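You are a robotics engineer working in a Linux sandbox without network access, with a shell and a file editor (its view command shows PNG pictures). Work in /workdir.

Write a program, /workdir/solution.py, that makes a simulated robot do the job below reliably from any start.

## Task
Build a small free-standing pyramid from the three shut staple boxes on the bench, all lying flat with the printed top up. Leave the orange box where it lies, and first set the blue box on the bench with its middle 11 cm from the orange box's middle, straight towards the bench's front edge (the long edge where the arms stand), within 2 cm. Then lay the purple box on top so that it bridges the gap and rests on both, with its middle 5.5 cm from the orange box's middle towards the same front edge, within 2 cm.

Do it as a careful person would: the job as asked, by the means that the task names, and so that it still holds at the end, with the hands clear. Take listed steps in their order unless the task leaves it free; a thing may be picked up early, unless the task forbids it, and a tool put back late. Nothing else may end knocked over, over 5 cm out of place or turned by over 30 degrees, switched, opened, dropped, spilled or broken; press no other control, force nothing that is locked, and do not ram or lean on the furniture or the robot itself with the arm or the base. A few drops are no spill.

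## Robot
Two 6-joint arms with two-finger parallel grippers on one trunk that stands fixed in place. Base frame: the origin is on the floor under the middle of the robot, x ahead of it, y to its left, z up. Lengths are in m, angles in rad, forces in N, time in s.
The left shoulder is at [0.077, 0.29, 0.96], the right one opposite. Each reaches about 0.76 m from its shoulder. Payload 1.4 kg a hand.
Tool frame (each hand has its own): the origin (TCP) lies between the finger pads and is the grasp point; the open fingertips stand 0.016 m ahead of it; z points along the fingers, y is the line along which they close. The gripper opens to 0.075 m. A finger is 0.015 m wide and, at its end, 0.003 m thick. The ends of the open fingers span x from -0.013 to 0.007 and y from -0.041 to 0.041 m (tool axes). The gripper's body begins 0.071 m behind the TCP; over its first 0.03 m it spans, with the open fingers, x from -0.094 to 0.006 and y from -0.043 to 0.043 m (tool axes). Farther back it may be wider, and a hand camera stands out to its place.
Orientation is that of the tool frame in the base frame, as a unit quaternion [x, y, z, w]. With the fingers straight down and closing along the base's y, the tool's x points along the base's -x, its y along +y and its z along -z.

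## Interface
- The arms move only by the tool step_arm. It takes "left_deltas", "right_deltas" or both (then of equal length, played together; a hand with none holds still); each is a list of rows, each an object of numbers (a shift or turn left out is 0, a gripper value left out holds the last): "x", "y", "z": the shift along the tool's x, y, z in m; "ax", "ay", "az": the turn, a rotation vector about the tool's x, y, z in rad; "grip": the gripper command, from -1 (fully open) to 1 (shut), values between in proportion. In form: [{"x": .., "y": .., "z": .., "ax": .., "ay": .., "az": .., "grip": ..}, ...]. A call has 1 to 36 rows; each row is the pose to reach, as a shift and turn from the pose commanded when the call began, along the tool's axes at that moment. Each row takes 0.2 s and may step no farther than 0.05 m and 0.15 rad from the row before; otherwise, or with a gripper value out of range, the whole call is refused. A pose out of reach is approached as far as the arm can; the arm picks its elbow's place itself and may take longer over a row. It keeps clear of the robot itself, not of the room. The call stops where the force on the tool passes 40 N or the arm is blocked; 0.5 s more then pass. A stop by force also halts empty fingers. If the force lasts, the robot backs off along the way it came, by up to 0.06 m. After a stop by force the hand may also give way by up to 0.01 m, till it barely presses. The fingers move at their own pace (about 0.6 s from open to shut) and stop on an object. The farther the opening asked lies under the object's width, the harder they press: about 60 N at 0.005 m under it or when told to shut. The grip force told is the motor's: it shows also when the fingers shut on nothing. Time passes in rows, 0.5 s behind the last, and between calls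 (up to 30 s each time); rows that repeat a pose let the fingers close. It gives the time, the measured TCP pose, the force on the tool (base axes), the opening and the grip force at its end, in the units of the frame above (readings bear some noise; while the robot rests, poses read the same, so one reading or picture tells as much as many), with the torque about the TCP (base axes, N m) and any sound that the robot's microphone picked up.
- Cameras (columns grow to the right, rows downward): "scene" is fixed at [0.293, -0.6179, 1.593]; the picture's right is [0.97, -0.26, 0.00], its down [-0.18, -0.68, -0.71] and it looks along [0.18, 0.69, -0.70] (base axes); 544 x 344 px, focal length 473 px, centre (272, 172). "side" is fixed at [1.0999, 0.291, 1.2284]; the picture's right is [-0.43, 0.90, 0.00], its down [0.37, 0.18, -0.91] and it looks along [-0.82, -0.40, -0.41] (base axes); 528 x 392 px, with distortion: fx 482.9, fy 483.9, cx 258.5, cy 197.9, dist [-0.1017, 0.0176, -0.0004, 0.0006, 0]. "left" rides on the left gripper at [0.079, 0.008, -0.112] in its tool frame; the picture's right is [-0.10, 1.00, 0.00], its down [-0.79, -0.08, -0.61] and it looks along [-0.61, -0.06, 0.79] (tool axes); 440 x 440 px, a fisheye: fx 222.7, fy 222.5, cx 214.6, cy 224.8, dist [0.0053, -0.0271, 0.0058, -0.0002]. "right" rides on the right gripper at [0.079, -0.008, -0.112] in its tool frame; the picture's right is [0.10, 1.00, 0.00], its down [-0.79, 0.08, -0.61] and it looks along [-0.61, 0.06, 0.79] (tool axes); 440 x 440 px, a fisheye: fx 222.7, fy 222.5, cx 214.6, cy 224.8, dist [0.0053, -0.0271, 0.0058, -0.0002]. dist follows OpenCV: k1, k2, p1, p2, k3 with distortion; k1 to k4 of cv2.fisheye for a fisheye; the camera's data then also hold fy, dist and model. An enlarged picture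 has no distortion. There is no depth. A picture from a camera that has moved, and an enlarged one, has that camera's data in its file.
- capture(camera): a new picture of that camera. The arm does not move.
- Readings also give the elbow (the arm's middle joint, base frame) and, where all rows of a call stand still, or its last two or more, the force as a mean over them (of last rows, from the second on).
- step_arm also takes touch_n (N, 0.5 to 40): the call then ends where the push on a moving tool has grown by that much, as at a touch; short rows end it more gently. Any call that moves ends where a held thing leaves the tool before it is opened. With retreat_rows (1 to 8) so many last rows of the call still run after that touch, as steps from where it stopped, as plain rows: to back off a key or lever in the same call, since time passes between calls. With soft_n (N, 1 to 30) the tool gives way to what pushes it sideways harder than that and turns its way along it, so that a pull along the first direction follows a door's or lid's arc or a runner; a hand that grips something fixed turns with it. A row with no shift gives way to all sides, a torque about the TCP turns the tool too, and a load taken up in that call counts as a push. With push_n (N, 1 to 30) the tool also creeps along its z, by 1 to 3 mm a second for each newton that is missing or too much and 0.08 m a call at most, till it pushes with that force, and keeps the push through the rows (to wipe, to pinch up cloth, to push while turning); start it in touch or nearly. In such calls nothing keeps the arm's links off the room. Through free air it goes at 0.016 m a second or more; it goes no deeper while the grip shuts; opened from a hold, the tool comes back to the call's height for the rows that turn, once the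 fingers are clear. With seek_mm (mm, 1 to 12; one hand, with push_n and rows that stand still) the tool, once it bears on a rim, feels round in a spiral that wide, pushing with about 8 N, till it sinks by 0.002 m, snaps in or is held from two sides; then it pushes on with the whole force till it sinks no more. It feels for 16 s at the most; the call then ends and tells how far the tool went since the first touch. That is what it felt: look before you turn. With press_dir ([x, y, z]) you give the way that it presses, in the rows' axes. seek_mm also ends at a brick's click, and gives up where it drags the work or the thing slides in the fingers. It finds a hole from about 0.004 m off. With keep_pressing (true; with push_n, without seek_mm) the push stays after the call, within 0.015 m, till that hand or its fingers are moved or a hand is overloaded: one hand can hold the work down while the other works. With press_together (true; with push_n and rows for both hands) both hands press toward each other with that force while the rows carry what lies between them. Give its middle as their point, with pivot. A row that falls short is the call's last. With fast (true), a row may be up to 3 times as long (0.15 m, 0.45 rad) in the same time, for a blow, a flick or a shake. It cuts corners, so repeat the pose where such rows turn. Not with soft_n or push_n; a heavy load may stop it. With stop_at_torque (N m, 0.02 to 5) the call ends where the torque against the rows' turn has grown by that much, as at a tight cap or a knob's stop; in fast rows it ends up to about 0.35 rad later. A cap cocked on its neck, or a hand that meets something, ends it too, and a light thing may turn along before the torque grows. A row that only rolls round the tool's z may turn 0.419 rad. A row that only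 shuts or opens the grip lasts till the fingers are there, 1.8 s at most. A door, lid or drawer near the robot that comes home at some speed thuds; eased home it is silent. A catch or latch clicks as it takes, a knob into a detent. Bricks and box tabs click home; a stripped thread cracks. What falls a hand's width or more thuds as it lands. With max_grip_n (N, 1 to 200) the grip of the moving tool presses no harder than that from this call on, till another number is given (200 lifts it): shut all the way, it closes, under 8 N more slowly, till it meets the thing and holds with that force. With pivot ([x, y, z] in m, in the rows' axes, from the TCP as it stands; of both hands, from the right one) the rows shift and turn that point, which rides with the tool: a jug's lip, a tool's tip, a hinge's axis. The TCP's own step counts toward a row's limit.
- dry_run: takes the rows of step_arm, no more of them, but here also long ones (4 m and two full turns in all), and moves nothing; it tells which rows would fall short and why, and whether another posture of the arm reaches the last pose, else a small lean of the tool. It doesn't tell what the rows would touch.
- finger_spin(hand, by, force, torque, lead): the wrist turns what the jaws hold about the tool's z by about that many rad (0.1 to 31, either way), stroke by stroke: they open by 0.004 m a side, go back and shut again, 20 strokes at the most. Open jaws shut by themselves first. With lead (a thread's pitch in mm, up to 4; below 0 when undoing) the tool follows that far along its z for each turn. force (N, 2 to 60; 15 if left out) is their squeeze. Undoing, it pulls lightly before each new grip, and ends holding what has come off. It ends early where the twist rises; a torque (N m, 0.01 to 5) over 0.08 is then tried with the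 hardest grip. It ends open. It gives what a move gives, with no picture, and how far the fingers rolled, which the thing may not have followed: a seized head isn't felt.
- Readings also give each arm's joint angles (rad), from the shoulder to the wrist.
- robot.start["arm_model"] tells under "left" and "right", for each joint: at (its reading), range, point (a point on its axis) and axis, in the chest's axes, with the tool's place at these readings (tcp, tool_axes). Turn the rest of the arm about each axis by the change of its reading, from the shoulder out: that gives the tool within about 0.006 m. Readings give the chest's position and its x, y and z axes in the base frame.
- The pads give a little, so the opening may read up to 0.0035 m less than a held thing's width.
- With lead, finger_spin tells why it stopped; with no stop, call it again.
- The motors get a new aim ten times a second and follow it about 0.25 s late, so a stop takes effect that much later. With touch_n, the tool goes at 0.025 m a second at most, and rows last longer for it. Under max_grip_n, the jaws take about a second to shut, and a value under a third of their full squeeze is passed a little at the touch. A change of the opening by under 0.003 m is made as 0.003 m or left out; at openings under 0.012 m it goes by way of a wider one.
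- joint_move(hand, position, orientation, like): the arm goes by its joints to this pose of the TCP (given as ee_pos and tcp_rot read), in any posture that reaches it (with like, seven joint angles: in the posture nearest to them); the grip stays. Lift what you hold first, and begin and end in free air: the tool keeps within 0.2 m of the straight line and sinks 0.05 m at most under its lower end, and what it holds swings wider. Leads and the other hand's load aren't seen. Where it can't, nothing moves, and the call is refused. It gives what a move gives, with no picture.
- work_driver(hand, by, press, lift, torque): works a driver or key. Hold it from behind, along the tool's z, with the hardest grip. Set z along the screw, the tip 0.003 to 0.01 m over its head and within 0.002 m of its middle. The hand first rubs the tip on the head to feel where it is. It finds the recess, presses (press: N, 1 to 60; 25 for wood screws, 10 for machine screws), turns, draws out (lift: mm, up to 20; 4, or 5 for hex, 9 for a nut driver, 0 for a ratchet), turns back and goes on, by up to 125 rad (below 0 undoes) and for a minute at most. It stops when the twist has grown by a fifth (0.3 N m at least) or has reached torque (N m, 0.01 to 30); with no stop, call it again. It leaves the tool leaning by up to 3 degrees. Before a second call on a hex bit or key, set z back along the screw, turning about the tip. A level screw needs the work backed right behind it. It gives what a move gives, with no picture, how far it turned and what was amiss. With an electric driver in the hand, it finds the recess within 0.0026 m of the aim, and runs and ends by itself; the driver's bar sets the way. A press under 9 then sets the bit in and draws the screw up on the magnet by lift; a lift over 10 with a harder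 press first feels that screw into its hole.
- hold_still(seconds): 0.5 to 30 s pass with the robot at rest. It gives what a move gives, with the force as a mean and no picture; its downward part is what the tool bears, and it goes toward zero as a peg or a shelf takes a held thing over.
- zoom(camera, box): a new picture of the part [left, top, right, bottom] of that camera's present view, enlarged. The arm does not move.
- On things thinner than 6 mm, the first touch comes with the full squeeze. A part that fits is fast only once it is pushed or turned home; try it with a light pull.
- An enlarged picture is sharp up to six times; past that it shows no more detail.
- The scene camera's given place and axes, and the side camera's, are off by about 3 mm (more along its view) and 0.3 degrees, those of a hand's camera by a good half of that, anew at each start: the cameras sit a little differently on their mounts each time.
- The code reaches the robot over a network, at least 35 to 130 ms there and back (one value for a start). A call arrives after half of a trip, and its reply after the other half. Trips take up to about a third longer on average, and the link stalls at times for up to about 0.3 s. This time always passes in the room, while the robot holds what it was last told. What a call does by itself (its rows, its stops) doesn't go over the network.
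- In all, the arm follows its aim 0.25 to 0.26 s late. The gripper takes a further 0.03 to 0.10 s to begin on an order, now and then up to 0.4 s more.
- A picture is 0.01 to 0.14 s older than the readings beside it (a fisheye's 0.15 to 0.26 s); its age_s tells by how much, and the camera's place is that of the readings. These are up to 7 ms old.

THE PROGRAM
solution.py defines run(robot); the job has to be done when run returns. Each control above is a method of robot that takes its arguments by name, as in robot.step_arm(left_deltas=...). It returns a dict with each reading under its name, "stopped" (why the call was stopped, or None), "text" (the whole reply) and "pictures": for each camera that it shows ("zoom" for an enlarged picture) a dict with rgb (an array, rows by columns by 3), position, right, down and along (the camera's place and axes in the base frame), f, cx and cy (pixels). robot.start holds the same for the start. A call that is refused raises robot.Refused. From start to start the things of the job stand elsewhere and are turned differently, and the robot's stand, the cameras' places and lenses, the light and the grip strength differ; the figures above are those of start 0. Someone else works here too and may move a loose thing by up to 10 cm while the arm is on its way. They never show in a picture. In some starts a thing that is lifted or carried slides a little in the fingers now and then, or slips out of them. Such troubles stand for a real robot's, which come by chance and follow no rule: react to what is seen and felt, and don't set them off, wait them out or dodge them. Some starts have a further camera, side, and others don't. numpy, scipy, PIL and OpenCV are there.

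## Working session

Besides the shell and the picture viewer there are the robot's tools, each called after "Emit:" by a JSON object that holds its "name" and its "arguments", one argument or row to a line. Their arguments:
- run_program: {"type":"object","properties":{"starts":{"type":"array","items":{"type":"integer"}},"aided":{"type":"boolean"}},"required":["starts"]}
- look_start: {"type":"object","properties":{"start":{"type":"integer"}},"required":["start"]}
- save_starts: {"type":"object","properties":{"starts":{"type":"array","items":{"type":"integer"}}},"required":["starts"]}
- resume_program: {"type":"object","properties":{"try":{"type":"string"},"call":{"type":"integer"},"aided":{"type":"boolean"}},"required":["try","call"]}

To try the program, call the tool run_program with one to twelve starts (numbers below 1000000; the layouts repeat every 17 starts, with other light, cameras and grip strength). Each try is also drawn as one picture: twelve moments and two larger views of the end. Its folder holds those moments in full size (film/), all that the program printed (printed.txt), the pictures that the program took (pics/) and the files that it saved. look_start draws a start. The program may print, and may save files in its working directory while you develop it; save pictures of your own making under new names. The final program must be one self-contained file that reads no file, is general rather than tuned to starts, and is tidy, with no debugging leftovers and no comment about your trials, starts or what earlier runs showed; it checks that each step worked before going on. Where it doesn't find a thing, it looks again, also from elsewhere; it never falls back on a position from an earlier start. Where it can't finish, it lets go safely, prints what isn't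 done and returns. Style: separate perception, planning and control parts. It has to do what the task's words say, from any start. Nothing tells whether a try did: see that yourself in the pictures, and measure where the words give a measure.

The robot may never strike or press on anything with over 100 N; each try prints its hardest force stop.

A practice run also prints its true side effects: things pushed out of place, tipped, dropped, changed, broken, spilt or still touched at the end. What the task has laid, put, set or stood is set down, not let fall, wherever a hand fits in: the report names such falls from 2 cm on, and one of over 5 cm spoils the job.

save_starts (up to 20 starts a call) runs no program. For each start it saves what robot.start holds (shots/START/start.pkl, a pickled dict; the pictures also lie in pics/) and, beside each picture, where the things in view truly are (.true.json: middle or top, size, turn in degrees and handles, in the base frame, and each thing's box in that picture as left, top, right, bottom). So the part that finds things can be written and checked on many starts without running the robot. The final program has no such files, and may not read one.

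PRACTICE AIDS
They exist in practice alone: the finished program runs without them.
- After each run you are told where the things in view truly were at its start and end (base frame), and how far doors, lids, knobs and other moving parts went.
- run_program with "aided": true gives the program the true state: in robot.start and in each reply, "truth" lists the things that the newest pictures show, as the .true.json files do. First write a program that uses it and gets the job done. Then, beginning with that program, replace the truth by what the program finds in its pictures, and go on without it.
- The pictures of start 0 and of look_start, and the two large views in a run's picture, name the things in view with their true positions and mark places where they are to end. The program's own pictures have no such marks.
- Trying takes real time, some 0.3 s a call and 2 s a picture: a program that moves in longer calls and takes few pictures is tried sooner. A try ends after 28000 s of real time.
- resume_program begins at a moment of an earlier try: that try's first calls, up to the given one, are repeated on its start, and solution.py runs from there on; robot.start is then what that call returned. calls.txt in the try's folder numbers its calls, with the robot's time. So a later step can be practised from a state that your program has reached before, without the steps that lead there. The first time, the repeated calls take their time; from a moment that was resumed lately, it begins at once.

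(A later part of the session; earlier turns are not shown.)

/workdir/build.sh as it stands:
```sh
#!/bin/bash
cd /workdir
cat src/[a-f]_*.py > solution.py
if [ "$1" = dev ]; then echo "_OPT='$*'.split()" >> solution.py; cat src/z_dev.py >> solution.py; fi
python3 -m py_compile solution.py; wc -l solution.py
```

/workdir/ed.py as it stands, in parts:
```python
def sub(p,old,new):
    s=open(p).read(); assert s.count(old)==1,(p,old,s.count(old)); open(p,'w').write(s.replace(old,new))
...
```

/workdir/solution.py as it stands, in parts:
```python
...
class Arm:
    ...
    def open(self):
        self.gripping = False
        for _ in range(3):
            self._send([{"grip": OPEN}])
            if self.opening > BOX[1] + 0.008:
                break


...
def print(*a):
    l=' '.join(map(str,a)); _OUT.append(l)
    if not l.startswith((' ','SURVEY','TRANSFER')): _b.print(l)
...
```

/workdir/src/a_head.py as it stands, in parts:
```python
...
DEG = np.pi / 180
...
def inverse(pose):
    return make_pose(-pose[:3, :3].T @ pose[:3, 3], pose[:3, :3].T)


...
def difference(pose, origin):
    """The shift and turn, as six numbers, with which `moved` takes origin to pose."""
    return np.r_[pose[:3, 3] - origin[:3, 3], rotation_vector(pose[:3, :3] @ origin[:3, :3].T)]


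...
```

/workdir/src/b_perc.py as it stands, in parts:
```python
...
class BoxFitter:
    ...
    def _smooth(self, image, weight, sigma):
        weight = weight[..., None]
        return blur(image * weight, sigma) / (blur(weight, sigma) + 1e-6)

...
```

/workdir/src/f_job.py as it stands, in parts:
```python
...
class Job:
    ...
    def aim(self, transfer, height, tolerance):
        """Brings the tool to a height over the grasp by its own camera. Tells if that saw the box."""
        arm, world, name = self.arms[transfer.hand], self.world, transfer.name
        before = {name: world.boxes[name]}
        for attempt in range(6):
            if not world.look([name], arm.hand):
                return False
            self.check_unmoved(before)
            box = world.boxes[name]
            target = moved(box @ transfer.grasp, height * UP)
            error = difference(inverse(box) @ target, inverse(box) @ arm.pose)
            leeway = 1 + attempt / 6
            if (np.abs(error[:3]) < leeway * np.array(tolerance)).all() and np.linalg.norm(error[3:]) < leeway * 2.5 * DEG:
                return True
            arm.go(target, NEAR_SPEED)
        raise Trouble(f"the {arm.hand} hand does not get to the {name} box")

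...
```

Emit:
{"name": "run_program", "arguments": {
  "starts": [63,80,97,65,66,67,68,69,70,71]
}}

```text
start 63: the program ran to its end; ended at 108 s after 122 calls; force stops 0; side effects: none; picture: runs/022_start63/film.png
truly, at the start (base frame, m): stock staple box middle [0.358, -0.188, 0.795], turned -90.0 degrees; main bench top [0.76, -0.46, 0.78], turned -90.0 degrees; stock staple box middle [0.32, 0.08, 0.795], turned -90.0 degrees; stock staple box flap middle [0.31, -0.188, 0.798], turned to -0.0 degrees (shut 0.0, open 90.0); stock staple box flap middle [0.272, 0.08, 0.798], turned to -0.0 degrees (shut 0.0, open 90.0); stock staple box flap middle [0.546, 0.006, 0.798], turned to -0.0 degrees (shut 0.0, open 90.0); stock staple box middle [0.594, 0.006, 0.795], turned -90.0 degrees; staple strip middle [0.629, -0.452, 0.783], turned 172.0 degrees; staple strip middle [0.663, -0.405, 0.783], turned 143.0 degrees; staple strip middle [0.635, -0.464, 0.788], turned -155.0 degrees; staple strip middle [0.646, -0.475, 0.789], turned -153.0 degrees
truly, at the end (base frame, m): stock staple box middle [0.487, 0.006, 0.795], turned -89.0 degrees; main bench top [0.76, -0.46, 0.78], turned -90.0 degrees; stock staple box middle [0.54, 0.005, 0.825], turned -91.0 degrees; stock staple box flap middle [0.492, 0.006, 0.828], turned to -0.0 degrees (shut 0.0, open 90.0); stock staple box flap middle [0.546, 0.006, 0.798], turned to -0.0 degrees (shut 0.0, open 90.0); stock staple box flap middle [0.439, 0.006, 0.798], turned to -0.0 degrees (shut 0.0, open 90.0); stock staple box middle [0.594, 0.006, 0.795], turned -90.0 degrees; staple strip middle [0.663, -0.405, 0.783], turned 143.0 degrees; staple strip middle [0.629, -0.452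, 0.783], turned 172.0 degrees; staple strip middle [0.635, -0.464, 0.788], turned -155.0 degrees; staple strip middle [0.646, -0.475, 0.789], turned -153.0 degrees; staple strip middle [0.673, -0.463, 0.783], turned 172.0 degrees; staple strip middle [0.66, -0.485, 0.783], turned 177.0 degrees; staple strip middle [0.646, -0.509, 0.783], turned -174.0 degrees
truly, parts that move: stock staple box flap turns from 0 (shut) to 90 (open) degrees: -0 at the start, -0 to -0 on the way, -0 at the end; stock staple box flap turns from 0 (shut) to 90 (open) degrees: -0 at the start, -0 to -0 on the way, -0 at the end; stock staple box flap turns from 0 (shut) to 90 (open) degrees: -0 at the start, -0 to -0 on the way, -0 at the end; magazine cover slides from 0 (shut) to 95 (open) mm: 0 at the start, 0 to 0 on the way, 0 at the end; stapler trigger turns from 0 (shut) to 17 (open) degrees: -0 at the start, -0 to -0 on the way, -0 at the end; orange stapler catch slides from 0 (shut) to 10 (open) mm: -0 at the start, -0 to -0 on the way, -0 at the end; stock staple box flap turns from 0 (shut) to 90 (open) degrees: -0 at the start, -0 to -0 on the way, -0 at the end; stock staple box flap turns from 0 (shut) to 90 (open) degrees: -0 at the start, -0 to -0 on the way, -0 at the end
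Done: the blue box lies in front of the orange one, and the purple box bridges both.

start 80: the program ran to its end; ended at 111 s after 116 calls; force stops 0; side effects: none; picture: runs/022_start80/film.png
truly, at the start (base frame, m): stock staple box middle [0.358, -0.188, 0.795], turned -90.0 degrees; main bench top [0.76, -0.46, 0.78], turned -90.0 degrees; stock staple box middle [0.32, 0.08, 0.795], turned -90.0 degrees; stock staple box flap middle [0.31, -0.188, 0.798], turned to -0.0 degrees (shut 0.0, open 90.0); stock staple box flap middle [0.272, 0.08, 0.798], turned to -0.0 degrees (shut 0.0, open 90.0); stock staple box flap middle [0.546, 0.006, 0.798], turned to -0.0 degrees (shut 0.0, open 90.0); stock staple box middle [0.594, 0.006, 0.795], turned -90.0 degrees
truly, at the end (base frame, m): stock staple box middle [0.484, 0.005, 0.795], turned -90.0 degrees; main bench top [0.76, -0.46, 0.78], turned -90.0 degrees; stock staple box middle [0.54, 0.005, 0.825], turned -90.0 degrees; stock staple box flap middle [0.492, 0.005, 0.828], turned to -0.0 degrees (shut 0.0, open 90.0); stock staple box flap middle [0.546, 0.006, 0.798], turned to -0.0 degrees (shut 0.0, open 90.0); stock staple box flap middle [0.436, 0.004, 0.798], turned to -0.0 degrees (shut 0.0, open 90.0); stock staple box middle [0.594, 0.006, 0.795], turned -90.0 degrees; staple strip middle [0.663, -0.405, 0.783], turned 143.0 degrees; staple strip middle [0.629, -0.452, 0.783], turned 172.0 degrees; staple strip middle [0.635, -0.464, 0.788], turned -155.0 degrees; staple strip middle [0.646, -0.475, 0.789], turned -153.0 degrees; staple strip middle [0.673, -0.463, 0.783], turned 172.0 degrees; staple strip middle [0.66, -0.485, 0.783], turned 177.0 degrees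; staple strip middle [0.646, -0.509, 0.783], turned -174.0 degrees; staple strip middle [0.658, -0.523, 0.787], turned -135.0 degrees
truly, parts that move: stock staple box flap turns from 0 (shut) to 90 (open) degrees: -0 at the start, -0 to -0 on the way, -0 at the end; stock staple box flap turns from 0 (shut) to 90 (open) degrees: -0 at the start, -0 to -0 on the way, -0 at the end; stock staple box flap turns from 0 (shut) to 90 (open) degrees: -0 at the start, -0 to -0 on the way, -0 at the end; magazine cover slides from 0 (shut) to 95 (open) mm: 0 at the start, 0 to 0 on the way, 0 at the end; stapler trigger turns from 0 (shut) to 17 (open) degrees: -0 at the start, -0 to -0 on the way, -0 at the end; orange stapler catch slides from 0 (shut) to 10 (open) mm: -0 at the start, -0 to -0 on the way, -0 at the end; stock staple box flap turns from 0 (shut) to 90 (open) degrees: -0 at the start, -0 to -0 on the way, -0 at the end; stock staple box flap turns from 0 (shut) to 90 (open) degrees: -0 at the start, -0 to -0 on the way, -0 at the end
Done: the blue box lies in front of the orange one, and the purple box bridges both.

start 97: the program ran to its end; ended at 111 s after 122 calls; force stops 0; side effects: none; picture: runs/022_start97/film.png
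truly, at the start (base frame, m): stock staple box middle [0.358, -0.188, 0.795], turned -90.0 degrees; main bench top [0.76, -0.46, 0.78], turned -90.0 degrees; stock staple box middle [0.32, 0.08, 0.795], turned -90.0 degrees; stock staple box flap middle [0.31, -0.188, 0.798], turned to -0.0 degrees (shut 0.0, open 90.0); stock staple box flap middle [0.272, 0.08, 0.798], turned to -0.0 degrees (shut 0.0, open 90.0); stock staple box flap middle [0.546, 0.006, 0.798], turned to -0.0 degrees (shut 0.0, open 90.0); stock staple box middle [0.594, 0.006, 0.795], turned -90.0 degrees; staple strip middle [0.663, -0.405, 0.783], turned 143.0 degrees; staple strip middle [0.629, -0.452, 0.783], turned 172.0 degrees; staple strip middle [0.635, -0.464, 0.788], turned -155.0 degrees; staple strip middle [0.646, -0.475, 0.789], turned -153.0 degrees
truly, at the end (base frame, m): stock staple box middle [0.484, 0.007, 0.795], turned -89.0 degrees; main bench top [0.76, -0.46, 0.78], turned -90.0 degrees; stock staple box middle [0.541, 0.006, 0.825], turned -90.0 degrees; stock staple box flap middle [0.493, 0.006, 0.828], turned to -0.0 degrees (shut 0.0, open 90.0); stock staple box flap middle [0.436, 0.006, 0.798], turned to -0.0 degrees (shut 0.0, open 90.0); stock staple box middle [0.594, 0.006, 0.795], turned -90.0 degrees; staple strip middle [0.663, -0.405, 0.783], turned 143.0 degrees; staple strip middle [0.629, -0.452, 0.783], turned 172.0 degrees; staple strip middle [0.635, -0.464, 0.788], turned -155.0 degrees; staple strip middle [0.646, -0.475, 0.789], turned -153.0 degrees; staple strip middle [0.673, -0.463, 0.783], turned 172.0 degrees; staple strip middle [0.66, -0.485, 0.783], turned 177.0 degrees; staple strip middle [0.646, -0.509, 0.783], turned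 -174.0 degrees
truly, parts that move: stock staple box flap turns from 0 (shut) to 90 (open) degrees: -0 at the start, -0 to -0 on the way, -0 at the end; stock staple box flap turns from 0 (shut) to 90 (open) degrees: -0 at the start, -0 to -0 on the way, -0 at the end; stock staple box flap turns from 0 (shut) to 90 (open) degrees: -0 at the start, -0 to -0 on the way, -0 at the end; magazine cover slides from 0 (shut) to 95 (open) mm: 0 at the start, 0 to 0 on the way, 0 at the end; stapler trigger turns from 0 (shut) to 17 (open) degrees: -0 at the start, -0 to -0 on the way, -0 at the end; orange stapler catch slides from 0 (shut) to 10 (open) mm: -0 at the start, -0 to -0 on the way, -0 at the end; stock staple box flap turns from 0 (shut) to 90 (open) degrees: -0 at the start, -0 to -0 on the way, -0 at the end; stock staple box flap turns from 0 (shut) to 90 (open) degrees: -0 at the start, -0 to -0 on the way, -0 at the end
Done: the blue box lies in front of the orange one, and the purple box bridges both.

start 65: the program ran to its end; ended at 111 s after 110 calls; force stops 0; side effects: none; picture: runs/022_start65/film.png
truly, at the start (base frame, m): stock staple box middle [0.504, -0.184, 0.795], turned -90.0 degrees; main bench top [0.76, -0.46, 0.78], turned -90.0 degrees; stock staple box middle [0.466, 0.152, 0.795], turned -90.0 degrees; stock staple box flap middle [0.418, 0.152, 0.798], turned to -0.0 degrees (shut 0.0, open 90.0); seat wadding middle [0.279, -0.779, 0.841], its own corners [[0.355, -0.63, 0.852], [0.181, -0.9, 0.854], [0.181, -0.957, 0.829], [0.392, -0.611, 0.829]], 86% lying open; stock staple box flap middle [0.456, -0.184, 0.798], turned to -0.0 degrees (shut 0.0, open 90.0); stock staple box flap middle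 [0.566, -0.047, 0.798], turned to -0.0 degrees (shut 0.0, open 90.0); stock staple box middle [0.614, -0.047, 0.795], turned -90.0 degrees; staple strip middle [0.629, -0.452, 0.783], turned 172.0 degrees; staple strip middle [0.635, -0.464, 0.788], turned -155.0 degrees
truly, at the end (base frame, m): stock staple box middle [0.505, -0.049, 0.795], turned -89.0 degrees; main bench top [0.76, -0.46, 0.78], turned -90.0 degrees; stock staple box middle [0.559, -0.048, 0.825], turned -90.0 degrees; stock staple box flap middle [0.511, -0.048, 0.828], turned to -0.0 degrees (shut 0.0, open 90.0); stock staple box flap middle [0.457, -0.05, 0.798], turned to -0.0 degrees (shut 0.0, open 90.0); stock staple box flap middle [0.566, -0.047, 0.798], turned to -0.0 degrees (shut 0.0, open 90.0); stock staple box middle [0.614, -0.047, 0.795], turned -90.0 degrees; staple strip middle [0.629, -0.452, 0.783], turned 172.0 degrees; staple strip middle [0.635, -0.464, 0.788], turned -155.0 degrees; staple strip middle [0.663, -0.405, 0.783], turned 143.0 degrees; staple strip middle [0.646, -0.475, 0.789], turned -153.0 degrees; staple strip middle [0.673, -0.463, 0.783], turned 172.0 degrees; staple strip middle [0.66, -0.485, 0.783], turned 177.0 degrees; staple strip middle [0.646, -0.509, 0.783], turned -174.0 degrees; staple strip middle [0.658, -0.523, 0.787], turned -135.0 degrees
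truly, parts that move: stock staple box flap turns from 0 (shut) to 90 (open) degrees: -0 at the start, -0 to -0 on the way, -0 at the end; stock staple box flap turns from 0 (shut) to 90 (open) degrees: -0 at the start, -0 to -0 on the way, -0 at the end; stock staple box flap turns from 0 (shut) to 90 (open) degrees: -0 at the start, -0 to -0 on the way, -0 at the end; magazine cover slides from 0 (shut) to 95 (open) mm: 0 at the start, 0 to 0 on the way, 0 at the end; stapler trigger turns from 0 (shut) to 17 (open) degrees: -0 at the start, -0 to -0 on the way, -0 at the end; stock staple box flap turns from 0 (shut) to 90 (open) degrees: -0 at the start, -0 to -0 on the way, -0 at the end; stock staple box flap turns from 0 (shut) to 90 (open) degrees: -0 at the start, -0 to -0 on the way, -0 at the end; stock staple box flap turns from 0 (shut) to 90 (open) degrees: -0 at the start, -0 to -0 on the way, -0 at the end
Done: the blue box lies in front of the orange one, and the purple box bridges both.

start 66: the program ran to its end; ended at 104 s after 116 calls; force stops 0; side effects: none; picture: runs/022_start66/film.png
truly, at the start (base frame, m): stock staple box middle [0.425, -0.141, 0.795], turned -90.0 degrees; main bench top [0.81, -0.46, 0.78], turned -90.0 degrees; stock staple box middle [0.389, 0.252, 0.795], turned -90.0 degrees; stock staple box flap middle [0.341, 0.252, 0.798], turned to -0.0 degrees (shut 0.0, open 90.0); stock staple box flap middle [0.495, 0.114, 0.798], turned to -0.0 degrees (shut 0.0, open 90.0); stock staple box middle [0.543, 0.114, 0.795], turned -90.0 degrees; stock staple box flap middle [0.377, -0.141, 0.798], turned to -0.0 degrees (shut 0.0, open 90.0); seat wadding middle [0.329, -0.779, 0.841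], its own corners [[0.405, -0.63, 0.852], [0.231, -0.9, 0.854], [0.231, -0.957, 0.829], [0.442, -0.611, 0.829]], 86% lying open
truly, at the end (base frame, m): stock staple box middle [0.432, 0.115, 0.795], turned -90.0 degrees; main bench top [0.81, -0.46, 0.78], turned -90.0 degrees; stock staple box middle [0.49, 0.115, 0.825], turned -90.0 degrees; stock staple box flap middle [0.442, 0.115, 0.828], turned to -0.0 degrees (shut 0.0, open 90.0); stock staple box flap middle [0.495, 0.114, 0.798], turned to 0.0 degrees (shut 0.0, open 90.0); stock staple box middle [0.543, 0.114, 0.795], turned -90.0 degrees; stock staple box flap middle [0.384, 0.115, 0.798], turned to -0.0 degrees (shut 0.0, open 90.0)
truly, parts that move: stock staple box flap turns from 0 (shut) to 90 (open) degrees: -0 at the start, -0 to -0 on the way, -0 at the end; stock staple box flap turns from 0 (shut) to 90 (open) degrees: -0 at the start, -0 to -0 on the way, 0 at the end; stock staple box flap turns from 0 (shut) to 90 (open) degrees: -0 at the start, -0 to -0 on the way, -0 at the end; magazine cover slides from 0 (shut) to 95 (open) mm: 0 at the start, 0 to 0 on the way, 0 at the end; stapler trigger turns from 0 (shut) to 17 (open) degrees: -0 at the start, -0 to -0 on the way, -0 at the end; orange stapler catch slides from 0 (shut) to 10 (open) mm: -0 at the start, -0 to -0 on the way, -0 at the end; stock staple box flap turns from 0 (shut) to 90 (open) degrees: -0 at the start, -0 to -0 on the way, -0 at the end; stock staple box flap turns from 0 (shut) to 90 (open) degrees: -0 at the start, -0 to -0 on the way, -0 at the end
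Done: the blue box lies in front of the orange one, and the purple box bridges both.

start 67: the program ran to its end; ended at 99 s after 104 calls; force stops 0; side effects: none; picture: runs/022_start67/film.png
truly, at the start (base frame, m): stock staple box middle [0.335, 0.02, 0.795], turned -90.0 degrees; main bench top [0.71, -0.41, 0.78], turned -90.0 degrees; stock staple box middle [0.379, 0.281, 0.795], turned -90.0 degrees; stock staple box flap middle [0.287, 0.02, 0.798], turned to -0.0 degrees (shut 0.0, open 90.0); stock staple box flap middle [0.331, 0.281, 0.798], turned to -0.0 degrees (shut 0.0, open 90.0); stock staple box flap middle [0.48, 0.181, 0.798], turned to -0.0 degrees (shut 0.0, open 90.0); stock staple box middle [0.528, 0.181, 0.795], turned -90.0 degrees; magazine cover middle [0.595, 0.557, 0.813], slid to 0.0 (shut 0.0, open 0.095); stapler trigger middle [0.629, 0.516, 0.803], turned to -0.0 degrees (shut 0.0, open 17.0); air stapler middle [0.646, 0.565, 0.803], turned 88.0 degrees; orange stapler catch middle [0.621, 0.633, 0.816], slid to -0.0 (shut 0.0, open 0.01)
truly, at the end (base frame, m): stock staple box middle [0.418, 0.181, 0.795], turned -90.0 degrees; main bench top [0.71, -0.41, 0.78], turned -90.0 degrees; stock staple box middle [0.474, 0.179, 0.825], turned -89.0 degrees; stock staple box flap middle [0.426, 0.178, 0.828], turned to -0.0 degrees (shut 0.0, open 90.0); stock staple box flap middle [0.48, 0.181, 0.798], turned to 0.1 degrees (shut 0.0, open 90.0); stock staple box middle [0.528, 0.181, 0.795], turned -90.0 degrees; stock staple box flap middle [0.37, 0.181, 0.798], turned to -0.0 degrees (shut 0.0, open 90.0); stapler trigger middle [0.629, 0.516, 0.803], turned to -0.0 degrees (shut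 0.0, open 17.0); air stapler middle [0.646, 0.565, 0.803], turned 88.0 degrees; magazine cover middle [0.595, 0.557, 0.813], slid to 0.0 (shut 0.0, open 0.095); staple strip middle [0.613, -0.355, 0.783], turned 143.0 degrees; staple strip middle [0.579, -0.402, 0.783], turned 172.0 degrees
truly, parts that move: stock staple box flap turns from 0 (shut) to 90 (open) degrees: -0 at the start, -0 to -0 on the way, -0 at the end; stock staple box flap turns from 0 (shut) to 90 (open) degrees: -0 at the start, -0 to -0 on the way, -0 at the end; stock staple box flap turns from 0 (shut) to 90 (open) degrees: -0 at the start, -0 to 0.1 on the way, 0.1 at the end; magazine cover slides from 0 (shut) to 95 (open) mm: 0 at the start, 0 to 0 on the way, 0 at the end; stapler trigger turns from 0 (shut) to 17 (open) degrees: -0 at the start, -0 to -0 on the way, -0 at the end; orange stapler catch slides from 0 (shut) to 10 (open) mm: -0 at the start, -0 to -0 on the way, -0 at the end; stock staple box flap turns from 0 (shut) to 90 (open) degrees: -0 at the start, -0 to -0 on the way, -0 at the end; stock staple box flap turns from 0 (shut) to 90 (open) degrees: -0 at the start, -0 to -0 on the way, -0 at the end
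Done: the blue box lies in front of the orange one, and the purple box bridges both.

start 68: the program ran to its end; ended at 123 s after 124 calls; force stops 0; side effects: none; picture: runs/022_start68/film.png
truly, at the start (base frame, m): stock staple box middle [0.56, -0.164, 0.795], turned -90.0 degrees; main bench top [0.81, -0.46, 0.78], turned -90.0 degrees; stock staple box middle [0.539, 0.165, 0.795], turned -90.0 degrees; stock staple box flap middle [0.491, 0.165, 0.798], turned to -0.0 degrees (shut 0.0, open 90.0); seat wadding middle [0.329, -0.779, 0.841], its own corners [[0.405, -0.63, 0.852], [0.231, -0.9, 0.854], [0.231, -0.957, 0.829], [0.442, -0.611, 0.829]], 86% lying open; stock staple box flap middle [0.512, -0.164, 0.798], turned to -0.0 degrees (shut 0.0, open 90.0); stock staple box flap middle [0.634, 0.049, 0.798], turned to -0.0 degrees (shut 0.0, open 90.0); staple strip middle [0.679, -0.452, 0.783], turned 172.0 degrees
truly, at the end (base frame, m): stock staple box middle [0.572, 0.05, 0.795], turned -90.0 degrees; main bench top [0.81, -0.46, 0.78], turned -90.0 degrees; stock staple box middle [0.629, 0.051, 0.825], turned -89.0 degrees; stock staple box flap middle [0.581, 0.05, 0.828], turned to -0.0 degrees (shut 0.0, open 90.0); stock staple box flap middle [0.524, 0.05, 0.798], turned to -0.0 degrees (shut 0.0, open 90.0); stock staple box middle [0.682, 0.049, 0.795], turned -90.0 degrees; staple strip middle [0.713, -0.405, 0.783], turned 143.0 degrees; staple strip middle [0.679, -0.452, 0.783], turned 172.0 degrees
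truly, parts that move: stock staple box flap turns from 0 (shut) to 90 (open) degrees: -0 at the start, -0 to -0 on the way, -0 at the end; stock staple box flap turns from 0 (shut) to 90 (open) degrees: -0 at the start, -0 to -0 on the way, -0 at the end; stock staple box flap turns from 0 (shut) to 90 (open) degrees: -0 at the start, -0 to -0 on the way, -0 at the end; magazine cover slides from 0 (shut) to 95 (open) mm: 0 at the start, 0 to 0 on the way, 0 at the end; stapler trigger turns from 0 (shut) to 17 (open) degrees: -0 at the start, -0 to -0 on the way, -0 at the end; stock staple box flap turns from 0 (shut) to 90 (open) degrees: -0 at the start, -0 to -0 on the way, -0 at the end; stock staple box flap turns from 0 (shut) to 90 (open) degrees: -0 at the start, -0 to -0 on the way, -0 at the end; stock staple box flap turns from 0 (shut) to 90 (open) degrees: -0 at the start, -0 to -0 on the way, -0 at the end
Done: the blue box lies in front of the orange one, and the purple box bridges both.

start 69: the program ran to its end; ended at 104 s after 106 calls; force stops 0; side effects: none; picture: runs/022_start69/film.png
truly, at the start (base frame, m): stock staple box middle [0.476, -0.018, 0.795], turned -90.0 degrees; main bench top [0.81, -0.46, 0.78], turned -90.0 degrees; stock staple box middle [0.456, 0.374, 0.795], turned -90.0 degrees; stock staple box flap middle [0.408, 0.374, 0.798], turned to -0.0 degrees (shut 0.0, open 90.0); stock staple box flap middle [0.428, -0.018, 0.798], turned to -0.0 degrees (shut 0.0, open 90.0); stock staple box flap middle [0.635, 0.192, 0.798], turned to -0.0 degrees (shut 0.0, open 90.0); seat wadding middle [0.329, -0.779, 0.841], its own corners [[0.405, -0.63, 0.852], [0.231, -0.9, 0.854], [0.231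, -0.957, 0.829], [0.442, -0.611, 0.829]], 86% lying open; staple strip middle [0.679, -0.452, 0.783], turned 172.0 degrees; staple strip middle [0.685, -0.464, 0.788], turned -155.0 degrees; staple strip middle [0.696, -0.475, 0.789], turned -153.0 degrees; staple strip middle [0.713, -0.405, 0.783], turned 143.0 degrees
truly, at the end (base frame, m): stock staple box middle [0.575, 0.192, 0.795], turned -91.0 degrees; main bench top [0.81, -0.46, 0.78], turned -90.0 degrees; stock staple box middle [0.626, 0.192, 0.825], turned -91.0 degrees; stock staple box flap middle [0.578, 0.192, 0.828], turned to -0.0 degrees (shut 0.0, open 90.0); stock staple box flap middle [0.635, 0.192, 0.798], turned to -0.0 degrees (shut 0.0, open 90.0); stock staple box flap middle [0.526, 0.193, 0.798], turned to -0.0 degrees (shut 0.0, open 90.0); stock staple box middle [0.683, 0.192, 0.795], turned -90.0 degrees; stapler trigger middle [0.729, 0.466, 0.803], turned to -0.0 degrees (shut 0.0, open 17.0); magazine cover middle [0.695, 0.507, 0.813], slid to 0.0 (shut 0.0, open 0.095); air stapler middle [0.746, 0.515, 0.803], turned 88.0 degrees; orange stapler catch middle [0.721, 0.583, 0.816], slid to -0.0 (shut 0.0, open 0.01)
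truly, parts that move: stock staple box flap turns from 0 (shut) to 90 (open) degrees: -0 at the start, -0 to -0 on the way, -0 at the end; stock staple box flap turns from 0 (shut) to 90 (open) degrees: -0 at the start, -0 to -0 on the way, -0 at the end; stock staple box flap turns from 0 (shut) to 90 (open) degrees: -0 at the start, -0 to -0 on the way, -0 at the end; stock staple box flap turns from 0 (shut) to 90 (open) degrees: -0 at the start, -0 to -0 on the way, -0 at the end; stock staple box flap turns from 0 (shut) to 90 (open) degrees: -0 at the start, -0 to -0 on the way, -0 at the end; stock staple box flap turns from 0 (shut) to 90 (open) degrees: -0 at the start, -0 to -0 on the way, -0 at the end; stapler trigger turns from 0 (shut) to 17 (open) degrees: -0 at the start, -0 to -0 on the way, -0 at the end; stock staple box flap turns from 0 (shut) to 90 (open) degrees: 0 at the start, 0 to 0 on the way, 0 at the end
Done: the blue box lies in front of the orange one, and the purple box bridges both.

start 70: the program ran to its end; ended at 111 s after 113 calls; force stops 0; side effects: none; picture: runs/022_start70/film.png
truly, at the start (base frame, m): stock staple box middle [0.583, -0.371, 0.795], turned -90.0 degrees; main bench top [0.76, -0.51, 0.78], turned -90.0 degrees; stock staple box middle [0.566, 0.11, 0.795], turned -90.0 degrees; stock staple box flap middle [0.535, -0.371, 0.798], turned to -0.0 degrees (shut 0.0, open 90.0); stock staple box flap middle [0.518, 0.11, 0.798], turned to -0.0 degrees (shut 0.0, open 90.0); seat wadding middle [0.279, -0.829, 0.841], its own corners [[0.355, -0.68, 0.852], [0.181, -0.95, 0.854], [0.181, -1.007, 0.829], [0.392, -0.661, 0.829]], 86% lying open; staple strip middle [0.629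, -0.502, 0.783], turned 172.0 degrees; staple strip middle [0.635, -0.514, 0.788], turned -155.0 degrees; staple strip middle [0.646, -0.525, 0.789], turned -153.0 degrees; staple strip middle [0.646, -0.559, 0.783], turned -174.0 degrees
truly, at the end (base frame, m): stock staple box middle [0.574, 0.011, 0.795], turned -89.0 degrees; main bench top [0.76, -0.51, 0.78], turned -90.0 degrees; stock staple box middle [0.631, 0.009, 0.825], turned -89.0 degrees; stock staple box flap middle [0.583, 0.008, 0.828], turned to -0.0 degrees (shut 0.0, open 90.0); stock staple box flap middle [0.525, 0.01, 0.798], turned to -0.0 degrees (shut 0.0, open 90.0); stock staple box flap middle [0.636, 0.011, 0.798], turned to -0.0 degrees (shut 0.0, open 90.0); stock staple box middle [0.684, 0.011, 0.795], turned -90.0 degrees; staple strip middle [0.663, -0.455, 0.783], turned 143.0 degrees; staple strip middle [0.629, -0.502, 0.783], turned 172.0 degrees; staple strip middle [0.635, -0.514, 0.788], turned -155.0 degrees; staple strip middle [0.646, -0.525, 0.789], turned -153.0 degrees; staple strip middle [0.673, -0.513, 0.783], turned 172.0 degrees
truly, parts that move: stock staple box flap turns from 0 (shut) to 90 (open) degrees: -0 at the start, -0 to -0 on the way, -0 at the end; stock staple box flap turns from 0 (shut) to 90 (open) degrees: -0 at the start, -0 to -0 on the way, -0 at the end; magazine cover slides from 0 (shut) to 95 (open) mm: 0 at the start, 0 to 0 on the way, 0 at the end; stapler trigger turns from 0 (shut) to 17 (open) degrees: -0 at the start, -0 to -0 on the way, -0 at the end; stock staple box flap turns from 0 (shut) to 90 (open) degrees: -0 at the start, -0 to -0 on the way, -0 at the end; orange stapler catch slides from 0 (shut) to 10 (open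) mm: -0 at the start, -0 to -0 on the way, -0 at the end; stock staple box flap turns from 0 (shut) to 90 (open) degrees: -0 at the start, -0 to -0 on the way, -0 at the end; stock staple box flap turns from 0 (shut) to 90 (open) degrees: -0 at the start, -0 to -0 on the way, -0 at the end
Done: the blue box lies in front of the orange one, and the purple box bridges both.

start 71: the program ran to its end; ended at 100 s after 110 calls; force stops 0; side effects: none; picture: runs/022_start71/film.png
truly, at the start (base frame, m): stock staple box middle [0.405, -0.373, 0.795], turned -90.0 degrees; main bench top [0.76, -0.46, 0.78], turned -90.0 degrees; stock staple box middle [0.384, 0.07, 0.795], turned -90.0 degrees; stock staple box flap middle [0.336, 0.07, 0.798], turned to -0.0 degrees (shut 0.0, open 90.0); stock staple box flap middle [0.357, -0.373, 0.798], turned to -0.0 degrees (shut 0.0, open 90.0); seat wadding middle [0.279, -0.779, 0.841], its own corners [[0.355, -0.63, 0.852], [0.181, -0.9, 0.854], [0.181, -0.957, 0.829], [0.392, -0.611, 0.829]], 86% lying open; stock staple box flap middle [0.571, -0.094, 0.798], turned to -0.0 degrees (shut 0.0, open 90.0); stock staple box middle [0.619, -0.094, 0.795], turned -90.0 degrees
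truly, at the end (base frame, m): stock staple box middle [0.51, -0.092, 0.795], turned -90.0 degrees; main bench top [0.76, -0.46, 0.78], turned -90.0 degrees; stock staple box middle [0.566, -0.092, 0.825], turned -90.0 degrees; stock staple box flap middle [0.518, -0.092, 0.828], turned to -0.0 degrees (shut 0.0, open 90.0); stock staple box flap middle [0.462, -0.092, 0.798], turned to -0.0 degrees (shut 0.0, open 90.0); stock staple box middle [0.619, -0.094, 0.795], turned -90.0 degrees; staple strip middle [0.663, -0.405, 0.783], turned 143.0 degrees; staple strip middle [0.629, -0.452, 0.783], turned 172.0 degrees; magazine cover middle [0.645, 0.507, 0.813], slid to 0.0 (shut 0.0, open 0.095); stapler trigger middle [0.679, 0.466, 0.803], turned to -0.0 degrees (shut 0.0, open 17.0); staple strip middle [0.635, -0.464, 0.788], turned -155.0 degrees; staple strip middle [0.646, -0.475, 0.789], turned -153.0 degrees; staple strip middle [0.673, -0.463, 0.783], turned 172.0 degrees; air stapler middle [0.696, 0.515, 0.803], turned 88.0 degrees; staple strip middle [0.66, -0.485, 0.783], turned 177.0 degrees
truly, parts that move: stock staple box flap turns from 0 (shut) to 90 (open) degrees: -0 at the start, -0 to -0 on the way, -0 at the end; stock staple box flap turns from 0 (shut) to 90 (open) degrees: -0 at the start, -0 to -0 on the way, -0 at the end; stock staple box flap turns from 0 (shut) to 90 (open) degrees: -0 at the start, -0 to -0 on the way, -0 at the end; stock staple box flap turns from 0 (shut) to 90 (open) degrees: -0 at the start, -0 to -0 on the way, -0 at the end; stock staple box flap turns from 0 (shut) to 90 (open) degrees: -0 at the start, -0 to -0 on the way, -0 at the end; stock staple box flap turns from 0 (shut) to 90 (open) degrees: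 -0 at the start, -0 to -0 on the way, -0 at the end; stock staple box flap turns from 0 (shut) to 90 (open) degrees: -0 at the start, -0 to -0 on the way, -0 at the end; stock staple box flap turns from 0 (shut) to 90 (open) degrees: -0 at the start, -0 to -0 on the way, -0 at the end
Done: the blue box lies in front of the orange one, and the purple box bridges both.
```

```bash
cd /workdir; grep -c Trouble runs/022_*/printed.txt | tr '\n' ' '; echo; grep -h "SURVEY missing {" runs/022_*/log.txt; ./build.sh; awk 'length>120{print FILENAME":"FNR": "length": "$0}' src/[a-f]_*.py; python3 - <<'E'
import ast,re
src=open('/workdir/solution.py').read(); t=ast.parse(src)
names=set()
for n in ast.walk(t):
    if isinstance(n,(ast.FunctionDef,ast.ClassDef)): names.add(n.name)
    if isinstance(n,ast.Name) and isinstance(n.ctx,ast.Store): names.add(n.id)
    if isinstance(n,ast.Attribute) and isinstance(n.ctx,ast.Store): names.add(n.attr)
    if isinstance(n,ast.alias): names.add(n.asname or n.name)
    if isinstance(n,ast.arg): names.add(n.arg)
for n in sorted(names):
    if len(re.findall(r'\b'+n+r'\b',src))<2: print('unused',n)
for f in ast.walk(t):
    if isinstance(f,ast.FunctionDef):
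        st={n.id for n in ast.walk(f) if isinstance(n,ast.Name) and isinstance(n.ctx,ast.Store)}|{a.arg for a in f.args.args}
        ld={n.id for n in ast.walk(f) if isinstance(n,ast.Name) and isinstance(n.ctx,ast.Load)}
        if st-ld-{'_','self'}: print(f.name,st-ld-{'_','self'})
E
```

```text
runs/022_start63/printed.txt:0 runs/022_start65/printed.txt:0 runs/022_start66/printed.txt:0 runs/022_start67/printed.txt:0 runs/022_start68/printed.txt:0 runs/022_start69/printed.txt:0 runs/022_start70/printed.txt:0 runs/022_start71/printed.txt:0 runs/022_start80/printed.txt:0 runs/022_start97/printed.txt:0 
1437 solution.py
src/b_perc.py:301: 122:         shading = (self._smooth(box_only[..., :1], inside, 9) + 0.05) / (self._smooth(painted[..., :1], inside, 9) + 0.05)
src/f_job.py:82: 123:             if (np.abs(error[:3]) < leeway * np.array(tolerance)).all() and np.linalg.norm(error[3:]) < leeway * 2.5 * DEG:
unused AIR
```

```bash
cd /workdir; python3 - <<'E'
from ed import sub
sub('src/b_perc.py','''        shading = (self._smooth(box_only[..., :1], inside, 9) + 0.05) / (self._smooth(painted[..., :1], inside, 9) + 0.05)
''','''        lit, unlit = (self._smooth(image[..., :1], inside, 9) + 0.05 for image in (box_only, painted))
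        shading = lit / unlit
''')
sub('src/f_job.py','''            error = difference(inverse(box) @ target, inverse(box) @ arm.pose)
            leeway = 1 + attempt / 6
            if (np.abs(error[:3]) < leeway * np.array(tolerance)).all() and np.linalg.norm(error[3:]) < leeway * 2.5 * DEG:
''','''            error = difference(inverse(box) @ target, inverse(box) @ arm.pose) / (1 + attempt / 6)
            if (np.abs(error[:3]) < tolerance).all() and np.linalg.norm(error[3:]) < 2.5 * DEG:
''')
sub('src/f_job.py','''        """Brings the tool to a height over the grasp by its own camera. Tells if that saw the box."""
''','''        """Brings the tool to a height over the grasp by its own camera. Tells if that saw the box.

        The tolerance, along the box's axes, widens with each attempt.
        """
''')
E
./build.sh dev scramble noside
```

```text
1547 solution.py
```

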